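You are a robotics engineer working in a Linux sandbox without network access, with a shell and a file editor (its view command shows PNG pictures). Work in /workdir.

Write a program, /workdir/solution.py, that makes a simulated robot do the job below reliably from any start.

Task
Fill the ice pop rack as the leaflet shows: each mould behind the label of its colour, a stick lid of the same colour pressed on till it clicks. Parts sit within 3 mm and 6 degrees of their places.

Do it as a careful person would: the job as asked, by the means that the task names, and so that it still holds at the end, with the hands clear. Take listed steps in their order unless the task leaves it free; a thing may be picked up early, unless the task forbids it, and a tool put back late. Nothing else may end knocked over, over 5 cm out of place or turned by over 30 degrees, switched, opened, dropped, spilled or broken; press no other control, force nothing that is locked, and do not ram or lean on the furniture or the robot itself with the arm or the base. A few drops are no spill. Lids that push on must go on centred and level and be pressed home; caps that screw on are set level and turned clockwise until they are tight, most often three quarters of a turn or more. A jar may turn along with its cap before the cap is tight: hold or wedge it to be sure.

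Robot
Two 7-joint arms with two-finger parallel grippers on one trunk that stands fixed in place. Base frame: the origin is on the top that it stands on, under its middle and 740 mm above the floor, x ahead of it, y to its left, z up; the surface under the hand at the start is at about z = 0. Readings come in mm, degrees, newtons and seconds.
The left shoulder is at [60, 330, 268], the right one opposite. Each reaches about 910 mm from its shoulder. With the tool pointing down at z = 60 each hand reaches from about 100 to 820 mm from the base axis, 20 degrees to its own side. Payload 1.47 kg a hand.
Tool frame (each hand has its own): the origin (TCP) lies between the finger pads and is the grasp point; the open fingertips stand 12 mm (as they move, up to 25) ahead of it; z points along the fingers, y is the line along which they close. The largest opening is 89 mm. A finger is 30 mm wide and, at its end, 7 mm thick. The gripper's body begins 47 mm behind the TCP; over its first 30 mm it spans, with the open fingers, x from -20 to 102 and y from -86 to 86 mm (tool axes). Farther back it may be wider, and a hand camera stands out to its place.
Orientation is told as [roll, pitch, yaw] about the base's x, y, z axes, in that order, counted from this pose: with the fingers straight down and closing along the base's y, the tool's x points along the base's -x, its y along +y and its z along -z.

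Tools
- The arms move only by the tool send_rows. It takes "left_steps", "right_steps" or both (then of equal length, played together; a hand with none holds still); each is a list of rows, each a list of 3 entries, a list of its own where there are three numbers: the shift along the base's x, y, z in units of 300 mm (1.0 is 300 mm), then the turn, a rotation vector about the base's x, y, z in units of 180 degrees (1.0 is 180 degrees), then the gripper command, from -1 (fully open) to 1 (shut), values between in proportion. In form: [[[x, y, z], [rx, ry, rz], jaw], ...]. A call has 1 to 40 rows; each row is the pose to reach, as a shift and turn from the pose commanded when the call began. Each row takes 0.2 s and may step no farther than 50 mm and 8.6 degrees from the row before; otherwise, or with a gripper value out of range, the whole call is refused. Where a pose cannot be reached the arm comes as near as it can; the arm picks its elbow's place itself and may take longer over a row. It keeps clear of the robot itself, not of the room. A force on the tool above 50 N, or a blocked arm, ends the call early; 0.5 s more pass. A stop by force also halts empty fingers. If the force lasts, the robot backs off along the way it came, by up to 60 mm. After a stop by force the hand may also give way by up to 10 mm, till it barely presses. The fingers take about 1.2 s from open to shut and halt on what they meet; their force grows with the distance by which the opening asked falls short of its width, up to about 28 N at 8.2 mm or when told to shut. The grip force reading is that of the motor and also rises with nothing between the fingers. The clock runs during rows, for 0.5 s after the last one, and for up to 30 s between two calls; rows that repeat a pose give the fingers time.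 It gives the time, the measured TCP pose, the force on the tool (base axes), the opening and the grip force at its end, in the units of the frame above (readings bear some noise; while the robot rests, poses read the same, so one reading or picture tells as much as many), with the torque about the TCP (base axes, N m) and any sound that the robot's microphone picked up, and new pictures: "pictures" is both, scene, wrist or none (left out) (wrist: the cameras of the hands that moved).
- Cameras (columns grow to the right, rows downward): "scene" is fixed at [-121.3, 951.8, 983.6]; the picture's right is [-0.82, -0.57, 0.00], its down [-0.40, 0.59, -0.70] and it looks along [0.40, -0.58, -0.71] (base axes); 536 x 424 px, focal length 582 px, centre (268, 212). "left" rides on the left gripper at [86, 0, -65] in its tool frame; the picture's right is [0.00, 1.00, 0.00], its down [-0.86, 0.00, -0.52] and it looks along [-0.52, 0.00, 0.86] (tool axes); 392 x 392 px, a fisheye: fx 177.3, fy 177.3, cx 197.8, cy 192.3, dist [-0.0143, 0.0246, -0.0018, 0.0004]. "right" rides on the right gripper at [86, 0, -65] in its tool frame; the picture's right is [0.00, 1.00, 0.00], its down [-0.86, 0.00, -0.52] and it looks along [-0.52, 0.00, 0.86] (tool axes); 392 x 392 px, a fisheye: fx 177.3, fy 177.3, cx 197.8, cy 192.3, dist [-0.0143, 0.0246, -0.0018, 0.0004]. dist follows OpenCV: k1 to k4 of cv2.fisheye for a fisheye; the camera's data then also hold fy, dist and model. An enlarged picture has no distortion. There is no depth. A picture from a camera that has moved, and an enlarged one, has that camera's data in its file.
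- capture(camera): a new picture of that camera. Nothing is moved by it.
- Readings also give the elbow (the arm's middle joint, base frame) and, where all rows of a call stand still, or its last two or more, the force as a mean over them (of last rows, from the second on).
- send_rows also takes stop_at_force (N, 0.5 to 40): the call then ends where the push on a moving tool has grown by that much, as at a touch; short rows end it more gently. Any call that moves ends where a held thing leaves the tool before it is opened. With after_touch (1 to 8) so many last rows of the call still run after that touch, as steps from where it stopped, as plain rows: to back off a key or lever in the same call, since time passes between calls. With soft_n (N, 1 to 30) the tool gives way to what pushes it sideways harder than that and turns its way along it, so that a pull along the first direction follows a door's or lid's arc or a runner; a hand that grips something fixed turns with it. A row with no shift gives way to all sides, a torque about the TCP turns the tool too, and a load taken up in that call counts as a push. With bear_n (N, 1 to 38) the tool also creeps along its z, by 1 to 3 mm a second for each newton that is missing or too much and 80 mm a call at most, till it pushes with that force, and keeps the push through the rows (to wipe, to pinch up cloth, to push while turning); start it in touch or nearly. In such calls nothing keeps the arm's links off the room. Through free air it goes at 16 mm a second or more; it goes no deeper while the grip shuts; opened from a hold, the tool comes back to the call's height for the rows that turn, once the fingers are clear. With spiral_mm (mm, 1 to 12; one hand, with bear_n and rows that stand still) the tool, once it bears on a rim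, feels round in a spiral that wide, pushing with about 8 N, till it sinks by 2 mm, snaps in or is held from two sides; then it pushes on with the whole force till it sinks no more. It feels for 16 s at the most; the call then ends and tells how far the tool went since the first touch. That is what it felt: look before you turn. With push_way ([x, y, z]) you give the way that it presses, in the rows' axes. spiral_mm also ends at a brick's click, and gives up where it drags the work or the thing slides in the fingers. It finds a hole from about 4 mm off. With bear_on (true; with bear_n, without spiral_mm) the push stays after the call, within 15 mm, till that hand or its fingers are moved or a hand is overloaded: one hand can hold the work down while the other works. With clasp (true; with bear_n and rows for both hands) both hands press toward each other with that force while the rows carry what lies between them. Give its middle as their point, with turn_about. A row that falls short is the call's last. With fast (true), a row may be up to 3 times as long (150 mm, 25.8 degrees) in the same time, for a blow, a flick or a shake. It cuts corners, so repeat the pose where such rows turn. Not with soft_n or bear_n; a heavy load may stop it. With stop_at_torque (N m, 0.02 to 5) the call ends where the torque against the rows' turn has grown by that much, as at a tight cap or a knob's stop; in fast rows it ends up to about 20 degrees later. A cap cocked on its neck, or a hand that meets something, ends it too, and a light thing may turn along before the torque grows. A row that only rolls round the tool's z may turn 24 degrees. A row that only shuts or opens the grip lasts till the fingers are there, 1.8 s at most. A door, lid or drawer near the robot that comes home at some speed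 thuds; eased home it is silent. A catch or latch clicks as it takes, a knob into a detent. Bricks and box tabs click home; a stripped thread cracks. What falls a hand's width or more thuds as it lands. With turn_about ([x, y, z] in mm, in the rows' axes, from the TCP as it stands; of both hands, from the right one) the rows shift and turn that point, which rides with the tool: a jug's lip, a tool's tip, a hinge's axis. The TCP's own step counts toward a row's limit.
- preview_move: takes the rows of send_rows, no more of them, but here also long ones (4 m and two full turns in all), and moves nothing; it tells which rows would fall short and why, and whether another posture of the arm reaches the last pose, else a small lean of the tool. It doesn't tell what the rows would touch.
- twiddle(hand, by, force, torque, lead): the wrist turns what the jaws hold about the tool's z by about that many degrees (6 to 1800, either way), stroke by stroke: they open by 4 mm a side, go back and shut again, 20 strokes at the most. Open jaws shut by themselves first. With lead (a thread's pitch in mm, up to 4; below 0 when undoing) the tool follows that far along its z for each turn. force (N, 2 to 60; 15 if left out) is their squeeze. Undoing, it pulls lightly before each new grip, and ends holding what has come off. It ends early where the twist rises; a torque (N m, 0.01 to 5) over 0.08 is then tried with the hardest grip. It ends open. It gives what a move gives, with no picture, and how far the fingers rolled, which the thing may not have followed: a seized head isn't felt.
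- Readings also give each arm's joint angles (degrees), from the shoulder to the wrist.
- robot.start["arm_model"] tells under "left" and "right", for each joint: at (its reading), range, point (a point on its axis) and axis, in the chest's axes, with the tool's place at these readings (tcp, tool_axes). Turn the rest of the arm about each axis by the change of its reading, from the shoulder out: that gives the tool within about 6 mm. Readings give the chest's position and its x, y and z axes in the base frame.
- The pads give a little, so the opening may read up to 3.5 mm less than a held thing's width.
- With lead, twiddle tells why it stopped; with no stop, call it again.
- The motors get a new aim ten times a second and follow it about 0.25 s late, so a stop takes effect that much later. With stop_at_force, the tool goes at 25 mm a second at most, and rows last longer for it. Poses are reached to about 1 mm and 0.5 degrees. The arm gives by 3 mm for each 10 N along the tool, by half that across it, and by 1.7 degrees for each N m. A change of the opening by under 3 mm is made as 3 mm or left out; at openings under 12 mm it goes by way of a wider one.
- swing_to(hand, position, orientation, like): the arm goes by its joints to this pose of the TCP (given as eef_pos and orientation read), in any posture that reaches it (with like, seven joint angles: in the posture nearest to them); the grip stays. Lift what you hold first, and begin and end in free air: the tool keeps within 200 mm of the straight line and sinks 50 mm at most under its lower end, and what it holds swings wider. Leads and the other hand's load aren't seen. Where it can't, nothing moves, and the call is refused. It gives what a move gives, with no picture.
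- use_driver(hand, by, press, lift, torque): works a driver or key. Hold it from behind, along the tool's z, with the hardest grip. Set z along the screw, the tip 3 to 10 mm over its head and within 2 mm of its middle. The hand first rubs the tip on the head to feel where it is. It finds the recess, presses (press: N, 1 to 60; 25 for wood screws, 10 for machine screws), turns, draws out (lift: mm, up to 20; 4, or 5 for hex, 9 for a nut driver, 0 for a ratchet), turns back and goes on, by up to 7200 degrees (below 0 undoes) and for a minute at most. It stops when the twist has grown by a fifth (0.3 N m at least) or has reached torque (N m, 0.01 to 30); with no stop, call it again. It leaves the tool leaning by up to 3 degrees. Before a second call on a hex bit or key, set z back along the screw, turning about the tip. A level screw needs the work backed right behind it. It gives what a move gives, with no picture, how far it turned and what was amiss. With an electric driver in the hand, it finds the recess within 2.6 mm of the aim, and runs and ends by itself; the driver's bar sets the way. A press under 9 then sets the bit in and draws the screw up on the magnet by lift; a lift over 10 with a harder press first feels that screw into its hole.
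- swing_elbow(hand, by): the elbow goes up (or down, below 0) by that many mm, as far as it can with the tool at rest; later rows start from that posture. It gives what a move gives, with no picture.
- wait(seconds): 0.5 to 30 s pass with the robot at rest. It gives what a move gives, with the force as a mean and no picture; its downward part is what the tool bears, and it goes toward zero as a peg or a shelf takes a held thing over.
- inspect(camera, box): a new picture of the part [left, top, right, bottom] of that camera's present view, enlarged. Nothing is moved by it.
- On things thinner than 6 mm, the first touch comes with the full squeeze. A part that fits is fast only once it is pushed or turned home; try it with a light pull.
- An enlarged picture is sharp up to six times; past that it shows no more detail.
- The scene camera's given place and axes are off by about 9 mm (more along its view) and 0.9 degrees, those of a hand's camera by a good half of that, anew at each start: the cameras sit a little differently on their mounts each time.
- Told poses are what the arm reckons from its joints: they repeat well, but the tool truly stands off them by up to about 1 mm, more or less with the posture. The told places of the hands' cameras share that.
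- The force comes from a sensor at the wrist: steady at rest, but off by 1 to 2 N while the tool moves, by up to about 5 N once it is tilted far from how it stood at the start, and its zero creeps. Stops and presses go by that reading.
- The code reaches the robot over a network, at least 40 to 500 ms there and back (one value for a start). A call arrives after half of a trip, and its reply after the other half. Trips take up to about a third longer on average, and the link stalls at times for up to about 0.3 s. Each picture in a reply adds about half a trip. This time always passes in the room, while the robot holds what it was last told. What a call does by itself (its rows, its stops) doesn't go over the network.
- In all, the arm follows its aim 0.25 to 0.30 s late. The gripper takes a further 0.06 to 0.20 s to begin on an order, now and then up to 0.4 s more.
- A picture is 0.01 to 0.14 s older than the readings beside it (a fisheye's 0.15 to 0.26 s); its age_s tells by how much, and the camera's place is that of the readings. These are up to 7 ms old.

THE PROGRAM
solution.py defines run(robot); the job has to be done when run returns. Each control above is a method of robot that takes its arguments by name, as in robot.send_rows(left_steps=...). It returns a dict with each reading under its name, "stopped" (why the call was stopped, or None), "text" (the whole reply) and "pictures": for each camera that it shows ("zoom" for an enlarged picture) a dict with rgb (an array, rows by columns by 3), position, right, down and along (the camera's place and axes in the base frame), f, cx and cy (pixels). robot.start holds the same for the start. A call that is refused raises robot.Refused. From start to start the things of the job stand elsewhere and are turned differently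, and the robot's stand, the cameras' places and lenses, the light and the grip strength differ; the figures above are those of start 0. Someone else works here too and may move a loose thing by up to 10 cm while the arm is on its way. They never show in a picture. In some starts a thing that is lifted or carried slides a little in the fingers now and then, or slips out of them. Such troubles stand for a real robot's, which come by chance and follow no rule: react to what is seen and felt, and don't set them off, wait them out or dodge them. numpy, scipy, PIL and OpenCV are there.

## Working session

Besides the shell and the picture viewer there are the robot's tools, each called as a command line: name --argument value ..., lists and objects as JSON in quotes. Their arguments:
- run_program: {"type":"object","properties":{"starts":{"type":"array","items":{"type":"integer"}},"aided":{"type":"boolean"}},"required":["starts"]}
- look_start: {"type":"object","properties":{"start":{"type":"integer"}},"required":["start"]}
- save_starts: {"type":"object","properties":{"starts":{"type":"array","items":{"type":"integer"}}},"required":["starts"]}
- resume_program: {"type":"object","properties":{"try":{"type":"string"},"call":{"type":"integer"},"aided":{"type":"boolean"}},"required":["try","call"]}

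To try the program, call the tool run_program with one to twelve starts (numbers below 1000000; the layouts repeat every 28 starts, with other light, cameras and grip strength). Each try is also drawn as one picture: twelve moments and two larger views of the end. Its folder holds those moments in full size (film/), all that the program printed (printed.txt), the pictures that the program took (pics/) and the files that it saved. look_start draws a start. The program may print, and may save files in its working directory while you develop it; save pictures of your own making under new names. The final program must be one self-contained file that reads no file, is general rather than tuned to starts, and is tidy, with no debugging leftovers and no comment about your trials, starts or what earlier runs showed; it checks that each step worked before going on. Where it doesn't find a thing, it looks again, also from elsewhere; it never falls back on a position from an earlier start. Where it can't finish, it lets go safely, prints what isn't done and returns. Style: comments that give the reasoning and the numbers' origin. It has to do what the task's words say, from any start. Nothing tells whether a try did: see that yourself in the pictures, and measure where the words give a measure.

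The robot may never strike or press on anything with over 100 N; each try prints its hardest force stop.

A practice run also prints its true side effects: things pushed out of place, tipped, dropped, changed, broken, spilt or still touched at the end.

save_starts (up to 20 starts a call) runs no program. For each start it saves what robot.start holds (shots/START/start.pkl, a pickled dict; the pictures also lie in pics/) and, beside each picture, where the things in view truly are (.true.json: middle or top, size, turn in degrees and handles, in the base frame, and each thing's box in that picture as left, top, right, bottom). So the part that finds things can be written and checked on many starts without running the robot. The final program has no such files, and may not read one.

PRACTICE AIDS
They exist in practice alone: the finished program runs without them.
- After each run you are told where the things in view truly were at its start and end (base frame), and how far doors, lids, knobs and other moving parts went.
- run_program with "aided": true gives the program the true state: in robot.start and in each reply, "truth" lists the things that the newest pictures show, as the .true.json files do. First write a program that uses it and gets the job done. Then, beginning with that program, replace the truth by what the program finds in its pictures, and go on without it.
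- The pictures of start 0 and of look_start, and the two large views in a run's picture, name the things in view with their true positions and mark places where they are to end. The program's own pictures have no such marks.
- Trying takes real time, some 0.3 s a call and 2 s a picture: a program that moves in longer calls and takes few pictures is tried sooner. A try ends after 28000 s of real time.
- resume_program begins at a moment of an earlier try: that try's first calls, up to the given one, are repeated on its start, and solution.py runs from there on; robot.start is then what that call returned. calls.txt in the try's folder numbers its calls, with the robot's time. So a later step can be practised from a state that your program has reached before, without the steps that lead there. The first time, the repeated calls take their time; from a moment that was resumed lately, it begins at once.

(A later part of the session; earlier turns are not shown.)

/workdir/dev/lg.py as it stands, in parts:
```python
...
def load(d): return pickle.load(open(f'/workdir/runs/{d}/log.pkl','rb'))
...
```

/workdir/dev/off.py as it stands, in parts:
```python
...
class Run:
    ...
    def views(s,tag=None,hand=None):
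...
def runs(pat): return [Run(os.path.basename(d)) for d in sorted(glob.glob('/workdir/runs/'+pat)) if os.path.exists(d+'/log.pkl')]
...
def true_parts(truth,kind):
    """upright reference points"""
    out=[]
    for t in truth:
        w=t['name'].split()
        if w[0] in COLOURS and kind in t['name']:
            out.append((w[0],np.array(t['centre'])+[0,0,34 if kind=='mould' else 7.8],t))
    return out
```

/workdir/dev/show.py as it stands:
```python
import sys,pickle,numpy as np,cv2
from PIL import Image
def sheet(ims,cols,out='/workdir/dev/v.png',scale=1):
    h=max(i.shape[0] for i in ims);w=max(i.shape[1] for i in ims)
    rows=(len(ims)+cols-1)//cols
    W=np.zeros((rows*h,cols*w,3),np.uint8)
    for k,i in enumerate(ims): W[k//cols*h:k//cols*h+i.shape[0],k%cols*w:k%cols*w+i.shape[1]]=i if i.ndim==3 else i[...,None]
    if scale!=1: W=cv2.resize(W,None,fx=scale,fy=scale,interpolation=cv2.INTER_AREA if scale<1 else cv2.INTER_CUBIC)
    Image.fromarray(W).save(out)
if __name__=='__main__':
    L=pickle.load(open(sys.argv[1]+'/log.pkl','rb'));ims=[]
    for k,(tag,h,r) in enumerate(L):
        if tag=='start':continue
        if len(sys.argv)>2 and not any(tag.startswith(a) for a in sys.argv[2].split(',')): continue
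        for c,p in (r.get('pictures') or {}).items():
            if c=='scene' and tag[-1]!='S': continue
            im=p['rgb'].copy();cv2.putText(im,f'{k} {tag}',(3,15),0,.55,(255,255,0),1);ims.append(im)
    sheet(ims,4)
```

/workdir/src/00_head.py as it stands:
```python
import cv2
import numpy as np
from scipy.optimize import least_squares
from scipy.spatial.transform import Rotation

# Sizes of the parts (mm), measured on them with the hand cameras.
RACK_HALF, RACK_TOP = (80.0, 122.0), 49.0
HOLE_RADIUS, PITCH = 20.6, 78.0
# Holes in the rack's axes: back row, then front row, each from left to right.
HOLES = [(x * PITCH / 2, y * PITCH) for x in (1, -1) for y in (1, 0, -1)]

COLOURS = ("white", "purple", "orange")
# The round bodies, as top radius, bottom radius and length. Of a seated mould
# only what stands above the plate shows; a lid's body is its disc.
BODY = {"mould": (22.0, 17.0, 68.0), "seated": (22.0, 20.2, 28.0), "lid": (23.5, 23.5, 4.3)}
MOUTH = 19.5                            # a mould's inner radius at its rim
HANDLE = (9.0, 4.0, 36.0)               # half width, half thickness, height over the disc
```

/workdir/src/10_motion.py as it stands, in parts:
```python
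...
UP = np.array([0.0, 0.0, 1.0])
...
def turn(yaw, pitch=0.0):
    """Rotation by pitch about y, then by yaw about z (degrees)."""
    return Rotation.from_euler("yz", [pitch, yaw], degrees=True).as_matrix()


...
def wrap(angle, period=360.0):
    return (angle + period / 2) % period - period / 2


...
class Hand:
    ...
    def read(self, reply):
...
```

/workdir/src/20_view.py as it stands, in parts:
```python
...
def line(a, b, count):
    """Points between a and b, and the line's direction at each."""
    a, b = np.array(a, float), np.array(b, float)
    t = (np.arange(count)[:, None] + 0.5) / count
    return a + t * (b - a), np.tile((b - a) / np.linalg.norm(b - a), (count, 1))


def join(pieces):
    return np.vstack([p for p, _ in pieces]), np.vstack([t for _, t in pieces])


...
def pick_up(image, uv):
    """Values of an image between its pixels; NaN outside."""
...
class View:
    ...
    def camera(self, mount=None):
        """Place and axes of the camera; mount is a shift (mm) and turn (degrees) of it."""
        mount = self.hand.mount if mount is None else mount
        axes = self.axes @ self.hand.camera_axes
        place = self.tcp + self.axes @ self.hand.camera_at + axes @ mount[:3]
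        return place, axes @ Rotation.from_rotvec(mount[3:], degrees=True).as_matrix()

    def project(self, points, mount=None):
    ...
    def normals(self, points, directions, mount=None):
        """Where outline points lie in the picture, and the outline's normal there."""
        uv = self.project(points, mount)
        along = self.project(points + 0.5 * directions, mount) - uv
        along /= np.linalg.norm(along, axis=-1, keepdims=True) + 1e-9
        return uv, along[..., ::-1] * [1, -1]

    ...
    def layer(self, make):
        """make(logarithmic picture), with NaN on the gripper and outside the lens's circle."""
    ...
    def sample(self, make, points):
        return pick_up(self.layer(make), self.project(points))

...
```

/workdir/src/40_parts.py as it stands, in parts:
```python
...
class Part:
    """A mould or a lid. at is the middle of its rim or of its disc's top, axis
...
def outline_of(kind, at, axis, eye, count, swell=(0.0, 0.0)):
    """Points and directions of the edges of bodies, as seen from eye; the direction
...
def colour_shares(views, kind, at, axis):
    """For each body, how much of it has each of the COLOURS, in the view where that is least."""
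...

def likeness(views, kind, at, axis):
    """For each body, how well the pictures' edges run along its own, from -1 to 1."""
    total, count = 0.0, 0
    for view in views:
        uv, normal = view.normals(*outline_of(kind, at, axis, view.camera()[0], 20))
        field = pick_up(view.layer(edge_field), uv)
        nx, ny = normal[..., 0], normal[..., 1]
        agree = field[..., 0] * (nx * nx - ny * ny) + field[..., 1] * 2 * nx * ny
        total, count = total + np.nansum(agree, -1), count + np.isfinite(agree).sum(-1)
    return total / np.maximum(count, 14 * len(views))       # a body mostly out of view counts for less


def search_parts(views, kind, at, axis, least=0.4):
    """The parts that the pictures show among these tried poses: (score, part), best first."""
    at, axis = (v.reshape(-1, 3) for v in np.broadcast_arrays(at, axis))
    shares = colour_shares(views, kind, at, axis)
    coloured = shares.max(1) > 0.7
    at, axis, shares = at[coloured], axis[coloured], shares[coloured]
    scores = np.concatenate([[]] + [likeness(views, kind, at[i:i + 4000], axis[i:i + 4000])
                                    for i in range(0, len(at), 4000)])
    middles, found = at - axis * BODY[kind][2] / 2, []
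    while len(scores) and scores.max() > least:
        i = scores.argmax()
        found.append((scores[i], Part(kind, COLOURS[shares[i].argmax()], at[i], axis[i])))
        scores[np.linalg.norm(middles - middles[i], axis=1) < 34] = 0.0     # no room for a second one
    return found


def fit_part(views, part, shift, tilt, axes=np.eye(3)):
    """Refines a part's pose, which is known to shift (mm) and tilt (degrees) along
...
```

```bash
cd /workdir; python3 - <<'E'
p='src/40_parts.py';s=open(p).read()
old=s[s.index("def likeness("):s.index("def search_parts(")]
new='''def likeness(views, outline, fewest):
    """How well the pictures' edges run along each of the outlines that outline(eye)
    gives, from -1 to 1. With under fewest points a view in sight, it counts for less."""
    total, count = 0.0, 0
    for view in views:
        uv, normal = view.normals(*outline(view.camera()[0]))
        field = pick_up(view.layer(edge_field), uv)
        nx, ny = normal[..., 0], normal[..., 1]
        agree = field[..., 0] * (nx * nx - ny * ny) + field[..., 1] * 2 * nx * ny
        total, count = total + np.nansum(agree, -1), count + np.isfinite(agree).sum(-1)
    return total / np.maximum(count, fewest * len(views))


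def handle_yaw(views, lid):
    """The way that an upright lid's handle is wide, modulo 180 degrees."""
    yaws = np.arange(0.0, 180.0, 3.0)
    wide, thick, high = HANDLE
    corners = np.array([[wide, thick, 0], [-wide, thick, 0], [-wide, -thick, 0], [wide, -thick, 0]])
    outward = np.array([[1.0, 0, 0], [0, 1, 0], [-1, 0, 0], [0, -1, 0]])
    turns = np.array([turn(yaw).T for yaw in yaws])

    def outline(eye):
        # Each side's foot shows where that side faces the eye, and so do its two upright edges.
        facing = (((eye - lid.at) @ turns.transpose(0, 2, 1))[:, None] - corners) * outward
        facing, pieces = facing.sum(-1) > 0, []
        for i in range(4):
            a, b = corners[i - 1], corners[i]
            pieces += [(*line(a, b, 2 + 3 * (i % 2)), facing[:, i]),
                       (*line(a + UP * high, b + UP * high, 2 + 3 * (i % 2)), ~facing[:, i]),
                       (*line(b, b + UP * high, 6), facing[:, i] ^ facing[:, (i + 1) % 4])]
        return (np.hstack([lid.at + p @ turns for p, _, _ in pieces]),
                np.hstack([np.where(shown[:, None, None], d @ turns, np.nan) for _, d, shown in pieces]))

    scores = likeness(views, outline, 10)
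    scores = sum(np.roll(scores, k) * (5 - abs(k)) for k in range(-4, 5))
    return yaws[scores.argmax()]


'''
s=s.replace(old,new)
s=s.replace('''    scores = np.concatenate([[]] + [likeness(views, kind, at[i:i + 4000], axis[i:i + 4000])
                                    for i in range(0, len(at), 4000)])
''','''    scores = np.zeros(len(at))
    for i in range(0, len(at), 4000):
        some = slice(i, i + 4000)
        scores[some] = likeness(views, lambda eye: outline_of(kind, at[some], axis[some], eye, 20), 14)
''')
open(p,'w').write(s)
p='src/00_head.py';s=open(p).read()
s=s.replace("(22.0, 17.0, 68.0)","(22.0, 17.0, 67.0)").replace("(22.0, 20.2, 28.0)","(22.0, 20.2, 27.0)")
open(p,'w').write(s)
E
sed -i "s/34 if kind=='mould' else 7.8/33 if kind=='mould' else 7.8/" dev/off.py
cat > dev/t_y.py <<'E'
from off import *
for R in runs(sys.argv[1]):
    S=R.views('survey','right');out=[[],[],[]]
    for v in R.views('hover_lid'):
        c,a,t=min(true_parts(v.truth,'lid'),key=lambda t:np.linalg.norm(t[1]-v.tcp-v.axes[:,2]*90))
        p=Part('lid',c,a);fit_part([v],p,(3,3,.01),(.01,)*3)
        for o,V in zip(out,(S,[v],S+[v])): o.append(f"{c[0]}{wrap(handle_yaw(V,p)-t['yaw'],180):.0f}")
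    print(R.d,' | '.join(' '.join(o) for o in out))
R=runs('008_start8')[0];V=R.views('survey','left');print([(c,a) for c,a,_ in true_parts(V[0].truth,'mould')])
print([(c,colour_shares([v],'mould',a,UP).round(1).tolist()) for c,a,_ in true_parts(V[0].truth,'mould') for v in V if c=='purple'])
E
cd dev; python3 t_y.py '008*'
```

```text
008_start12 o-4 p14 w5 o5 p5 w8 | o2 p-1 w-1 o-1 p-1 w-1 | o-1 p2 w-1 o2 p2 w5
008_start17 o-73 p38 w23 p53 | o2 p-49 w-7 p-1 | o2 p44 w-1 p-1
008_start29 o-11 p1 w-14 o-12 p4 w-11 | o1 p1 w-2 o0 p1 w1 | o-2 p1 w-2 o-3 p1 w-5
008_start33 o1 p4 w28 o-80 p4 w-2 | o1 p1 w1 o1 p-2 w-2 | o1 p1 w1 o-5 p1 w-2
008_start42 o26 p20 w11 o-10 p44 w23 | o-4 p-13 w-1 o-1 p-4 w-10 | o-1 p-4 w5 o-4 p-4 w20
008_start8 o0 p-3 w-3 o6 p-9 | o0 p0 w0 o0 p0 | o0 p-3 w0 o0 p-3
[('white', array([439., 178.,  67.])), ('white', array([143., 263.,  67.])), ('purple', array([246., 166.,  67.])), ('purple', array([434.,  88.,  67.])), ('orange', array([320., 201.,  67.])), ('orange', array([267., 284.,  67.]))]
[('purple', [0.0, 1.0, 0.0]), ('purple', [0.0, 1.0, 0.0]), ('purple', [0.0, 0.0, 0.0]), ('purple', [0.0, 0.0, 0.0])]
```

```bash
cd /workdir/dev; cat > t_g.py <<'E'
from off import *
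ims=[]
for n in range(28):
    s=pickle.load(open(f'/workdir/shots/{n}/start.pkl','rb'));c=s['pictures']['scene']
    A=np.array([c['right'],c['down'],c['along']]).T;P=np.array(c['position'])
    for h in('left','right'):
        t=np.array(s[h+'_eef_pos'])+[-30,0,60];q=(t-P)@A;u=q[:2]/q[2]*c['f']+[c['cx'],c['cy']];r=int(130/q[2]*c['f'])
        if r<u[0]<536-r and r<u[1]<424-r: ims.append((r,n,h,c['rgb'][int(u[1])-r:int(u[1])+r,int(u[0])-r:int(u[0])+r]))
ims.sort(key=lambda x:-x[0]);print([(a,b,c) for a,b,c,_ in ims[:8]])
sheet([cv2.resize(i[3],(380,380),interpolation=cv2.INTER_CUBIC) for i in ims[:8]],4)
E
python3 t_g.py
cat > t_y.py <<'E'
from off import *
E={c:[] for c in COLOURS};E2=[]
for R in runs(sys.argv[1]):
    for v in R.views('hover_lid,grasp_lid,lift_lid'):
      for c,a,t in true_parts(v.truth,'lid'):
        eye=v.camera()[0];d=eye-a
        if np.linalg.norm(d)>215 or abs(a[2]-58)>3 or np.isnan(v.sample(smoothed,a+np.array([[0,0,36],[0,0,0],[9,9,30],[-9,-9,30]]))).any(): continue
        p=Part('lid',c,a);fit_part([v],p,(3,3,.01),(.01,)*3)
        e=wrap(handle_yaw([v],p)-t['yaw'],180)
        E2.append((R.d[9:],c,abs(wrap(np.degrees(np.arctan2(d[1],d[0]))-t['yaw'],180)),np.hypot(*d[:2]),d[2],e))
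x=np.array([e[2:] for e in E2])
for lo,hi in((0,10),(10,30),(30,60),(60,91)):
  for a,b in((0,40),(40,100),(100,200)):
    m=(x[:,0]>=lo)&(x[:,0]<hi)&(x[:,1]>=a)&(x[:,1]<b)
    if m.any(): print(lo,hi,'dist',a,b,m.sum(),np.percentile(abs(x[m,3]),[50,80,95,100]).round())
print([(e[0],e[1],int(e[5])) for e in E2 if abs(e[5])>20])
E
python3 t_y.py '008*'
```

```text
[(104, 11, 'left'), (99, 22, 'left'), (96, 26, 'right'), (95, 7, 'right'), (94, 1, 'right'), (89, 6, 'left'), (89, 6, 'right'), (89, 13, 'right')]
0 10 dist 0 40 14 [ 8. 43. 83. 89.]
0 10 dist 40 100 73 [ 1.  4. 11. 52.]
0 10 dist 100 200 5 [1. 2. 3. 3.]
30 60 dist 40 100 6 [52. 88. 89. 89.]
30 60 dist 100 200 39 [15. 18. 22. 55.]
60 91 dist 40 100 32 [58. 62. 74. 86.]
[('12', 'orange', 62), ('12', 'orange', -34), ('12', 'orange', 59), ('12', 'purple', 62), ('12', 'orange', 89), ('12', 'purple', -31), ('12', 'purple', 59), ('12', 'orange', -88), ('17', 'white', -25), ('17', 'purple', -49), ('17', 'orange', -52), ('17', 'white', -55), ('29', 'orange', 58), ('29', 'orange', -32), ('29', 'white', -89), ('29', 'orange', 58), ('29', 'purple', 58), ('29', 'purple', -35), ('29', 'purple', 58), ('33', 'white', -77), ('33', 'orange', 58), ('33', 'orange', -32), ('33', 'white', -80), ('33', 'orange', 58), ('33', 'purple', 64), ('33', 'orange', -80), ('33', 'purple', 70), ('33', 'purple', 55), ('33', 'orange', -86), ('42', 'white', -22), ('8', 'orange', 66), ('8', 'orange', -36), ('8', 'orange', 57), ('8', 'purple', 63), ('8', 'purple', -33), ('8', 'purple', 54), ('8', 'orange', 84), ('8', 'white', -45)]
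```

View /workdir/dev/v.png

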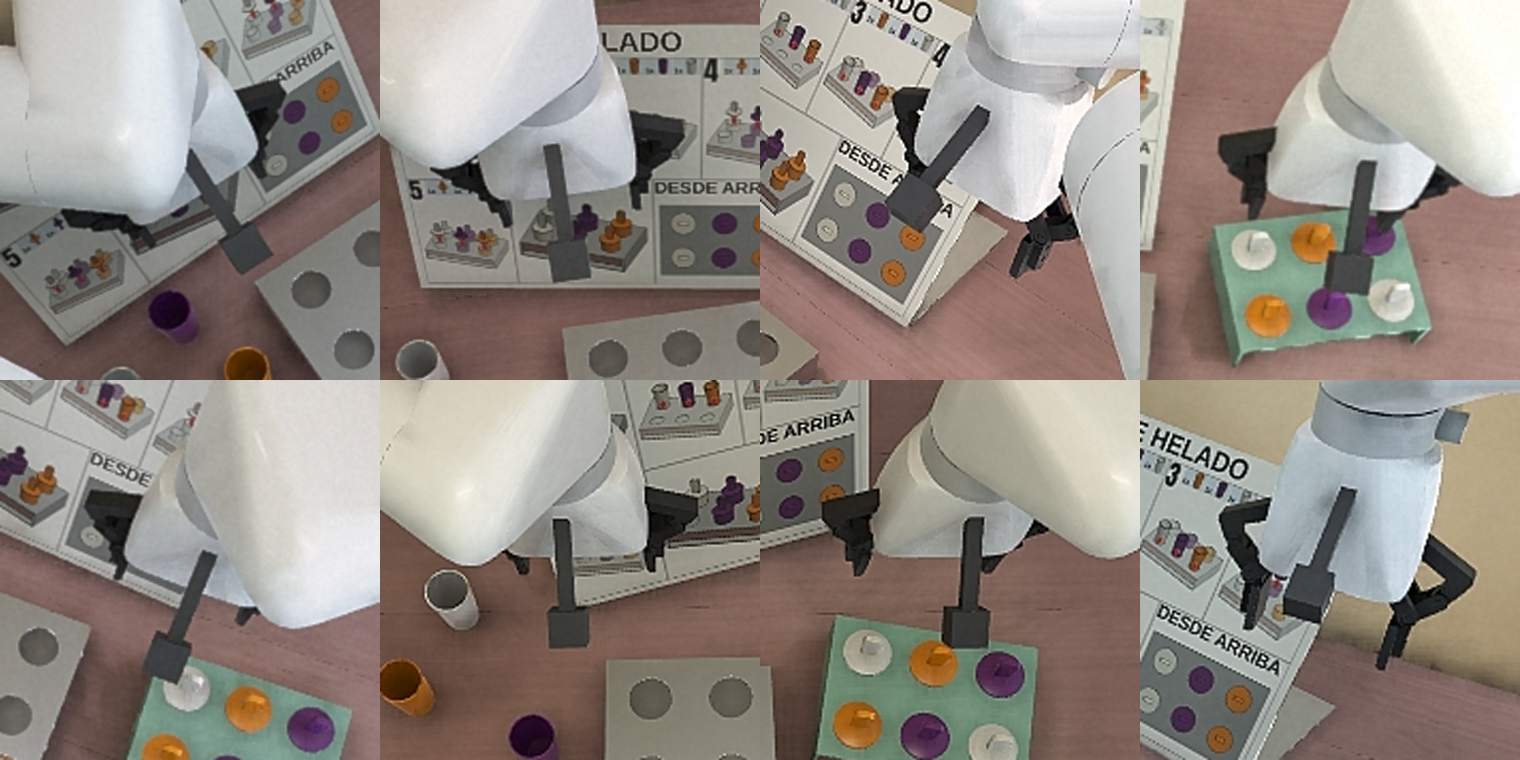

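```bash
cd /workdir/dev; cat > t_o.py <<'E'
from off import *
ims=[]
for R in runs('008_start33')+runs('008_start29'):
  n=0
  for v in R.views('grasp_lid'):
    for c,a,t in true_parts(v.truth,'lid'):
        d=v.camera()[0]-a;rel=abs(wrap(np.degrees(np.arctan2(d[1],d[0]))-t['yaw'],180))
        if np.linalg.norm(d)>150 or abs(a[2]-58)>3 or rel<30 or n>=4: continue
        n+=1
        P=a+box([-9,9],[-4,4],[0,36])@turn(t['yaw']).T;uv=v.project(P)
        m=uv.mean(0);h=40;x0,y0=(m-h).astype(int);K=380/(2*h)
        im=cv2.warpAffine(v.rgb,np.array([[K,0,-x0*K],[0,K,-y0*K]]),(380,380),flags=cv2.INTER_CUBIC)
        for u in uv: cv2.circle(im,tuple(((u-[x0,y0])*K).round().astype(int)),2,(0,0,255),-1)
        ims.append(im)
sheet(ims,4)
E
python3 t_o.py
```

```text
(no output)
```

View /workdir/dev/v.png

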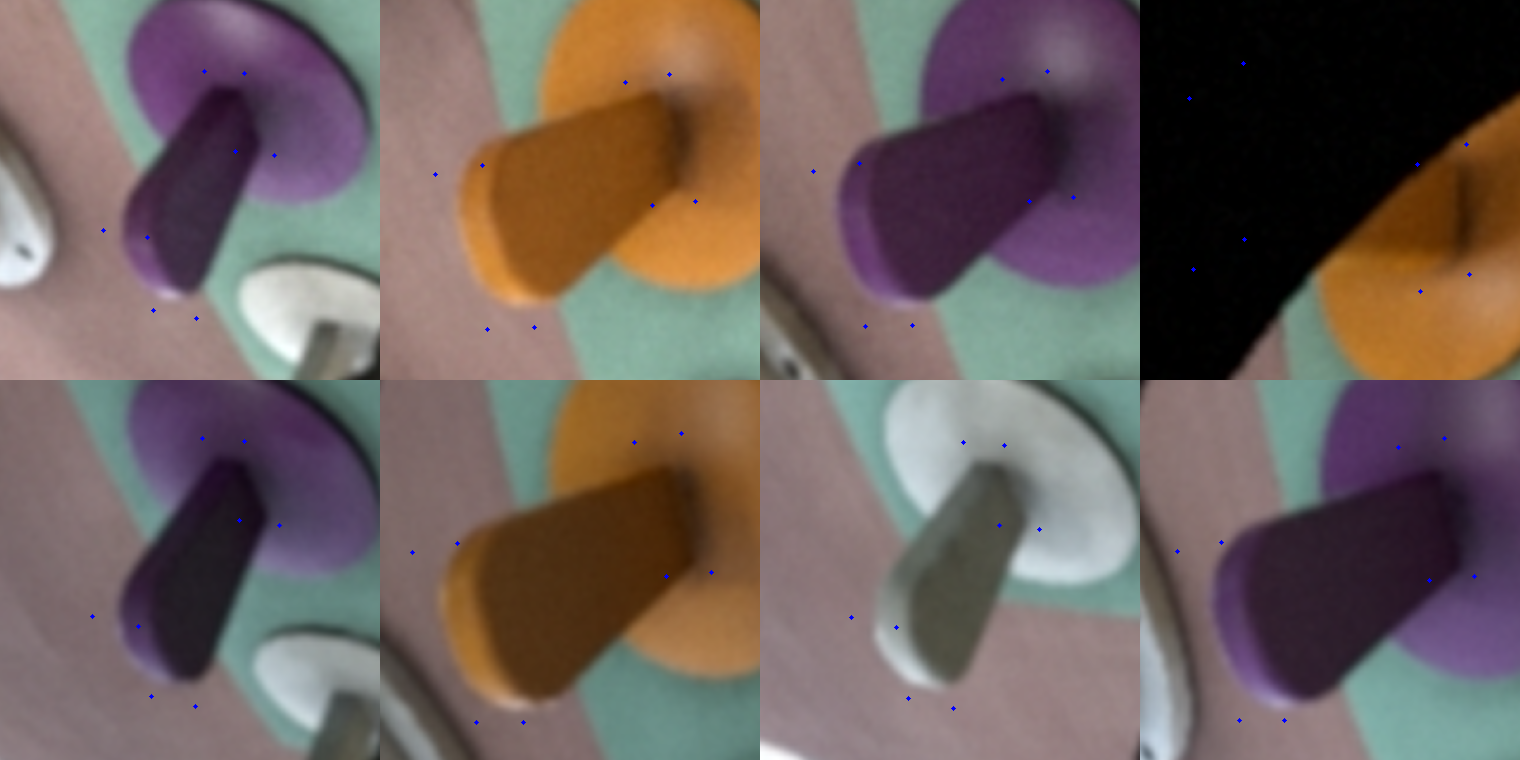

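```bash
cd /workdir; python3 - <<'E'
p='src/40_parts.py';s=open(p).read()
old=s[s.index("def handle_yaw("):s.index("def search_parts(")]
new='''def handle_outline(at, frames, eye):
    """Edges of the handles of lids whose axes (wide, thick, up) are the rows of frames."""
    eye = (frames @ (eye - at)[..., None])[..., 0]
    corners = [(w, 0.0, h) for w, h in HANDLE] + [(-w, 0.0, h) for w, h in HANDLE[::-1]]
    points, directions = join([line(a, b, int(np.linalg.norm(np.subtract(a, b)) / 4) + 1)
                               for a, b in zip(corners, corners[1:] + corners[:1])])
    # The near face shows all round; the far one only where the narrow side faces the eye.
    outward = directions[:, ::-1] * [1, 0, -1]
    facing = ((eye[..., None, :] - points) * outward).sum(-1, keepdims=True) > 0
    near = np.sign(eye[..., None, 1:2]) * [0.0, HANDLE_THICK / 2, 0.0]
    directions = directions @ frames
    return (at[..., None, :] + np.concatenate([points + near, points - near], -2) @ frames,
            np.concatenate([directions, np.where(facing, directions, np.nan)], -2))


def handle_scores(views, lid, yaws):
    frames = np.array([turn(yaw).T for yaw in yaws])
    return likeness(views, lambda eye: handle_outline(lid.at, frames, eye), 15)


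def handle_yaw(views, lid):
    """The way that an upright lid's handle is wide, modulo 180 degrees."""
    yaws = np.arange(0.0, 180.0, 3.0)
    scores = handle_scores(views, lid, yaws)
    return yaws[sum(np.roll(scores, k) * (4 - abs(k)) for k in range(-3, 4)).argmax()]


'''
s=s.replace(old,new);open(p,'w').write(s)
p='src/00_head.py';s=open(p).read()
s=s.replace("HANDLE = (9.0, 4.0, 36.0)               # half width, half thickness, height over the disc","HANDLE = [(6.0, 0.0), (10.0, 28.0), (6.0, 34.0)]     # half its width, at heights over the disc\nHANDLE_THICK = 6.5");open(p,'w').write(s)
E
cd dev; cat > t_h.py <<'E'
import off
from off import *
from scipy.optimize import minimize
D=[]
for R in runs('008*'):
    for v in R.views('hover_lid,grasp_lid'):
      for c,a,t in true_parts(v.truth,'lid'):
        d=v.camera()[0]-a
        if np.linalg.norm(d)>190 or abs(a[2]-58)>3 or np.isnan(v.sample(smoothed,a+np.array([[0,0,36],[0,0,0],[9,9,30],[-9,-9,30]]))).any(): continue
        p=Part('lid',c,a);fit_part([v],p,(3,3,.01),(.01,)*3);D.append((v,p,t['yaw']))
def f(x):
    off.HANDLE=[(x[0],x[5]),(x[1],x[2]),(x[3],x[4])];off.HANDLE_THICK=x[6]
    return -np.mean([handle_scores([v],p,[y])[0] for v,p,y in D])
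x0=np.array([6,10,28,6,34,0,6.5]);print(len(D),f(x0))
r=minimize(f,x0,method='Nelder-Mead',options=dict(maxfev=300,initial_simplex=np.vstack([x0,x0+np.eye(7)*1.2])));print(r.x.round(1),r.fun)
E
python3 t_h.py; python3 t_y.py '008*'
```

```text
92 -0.6064080626056265
[ 6.   9.1 29.3  4.6 34.9  1.5  6.6] -0.6515834904504557
0 10 dist 0 40 14 [3. 4. 6. 7.]
0 10 dist 40 100 73 [1. 3. 4. 8.]
0 10 dist 100 200 5 [0. 1. 2. 2.]
30 60 dist 40 100 6 [2. 4. 5. 5.]
30 60 dist 100 200 39 [ 6.  9. 19. 43.]
60 91 dist 40 100 32 [ 4.  7. 10. 40.]
[('17', 'orange', -43), ('33', 'purple', 40), ('42', 'orange', -43)]
```

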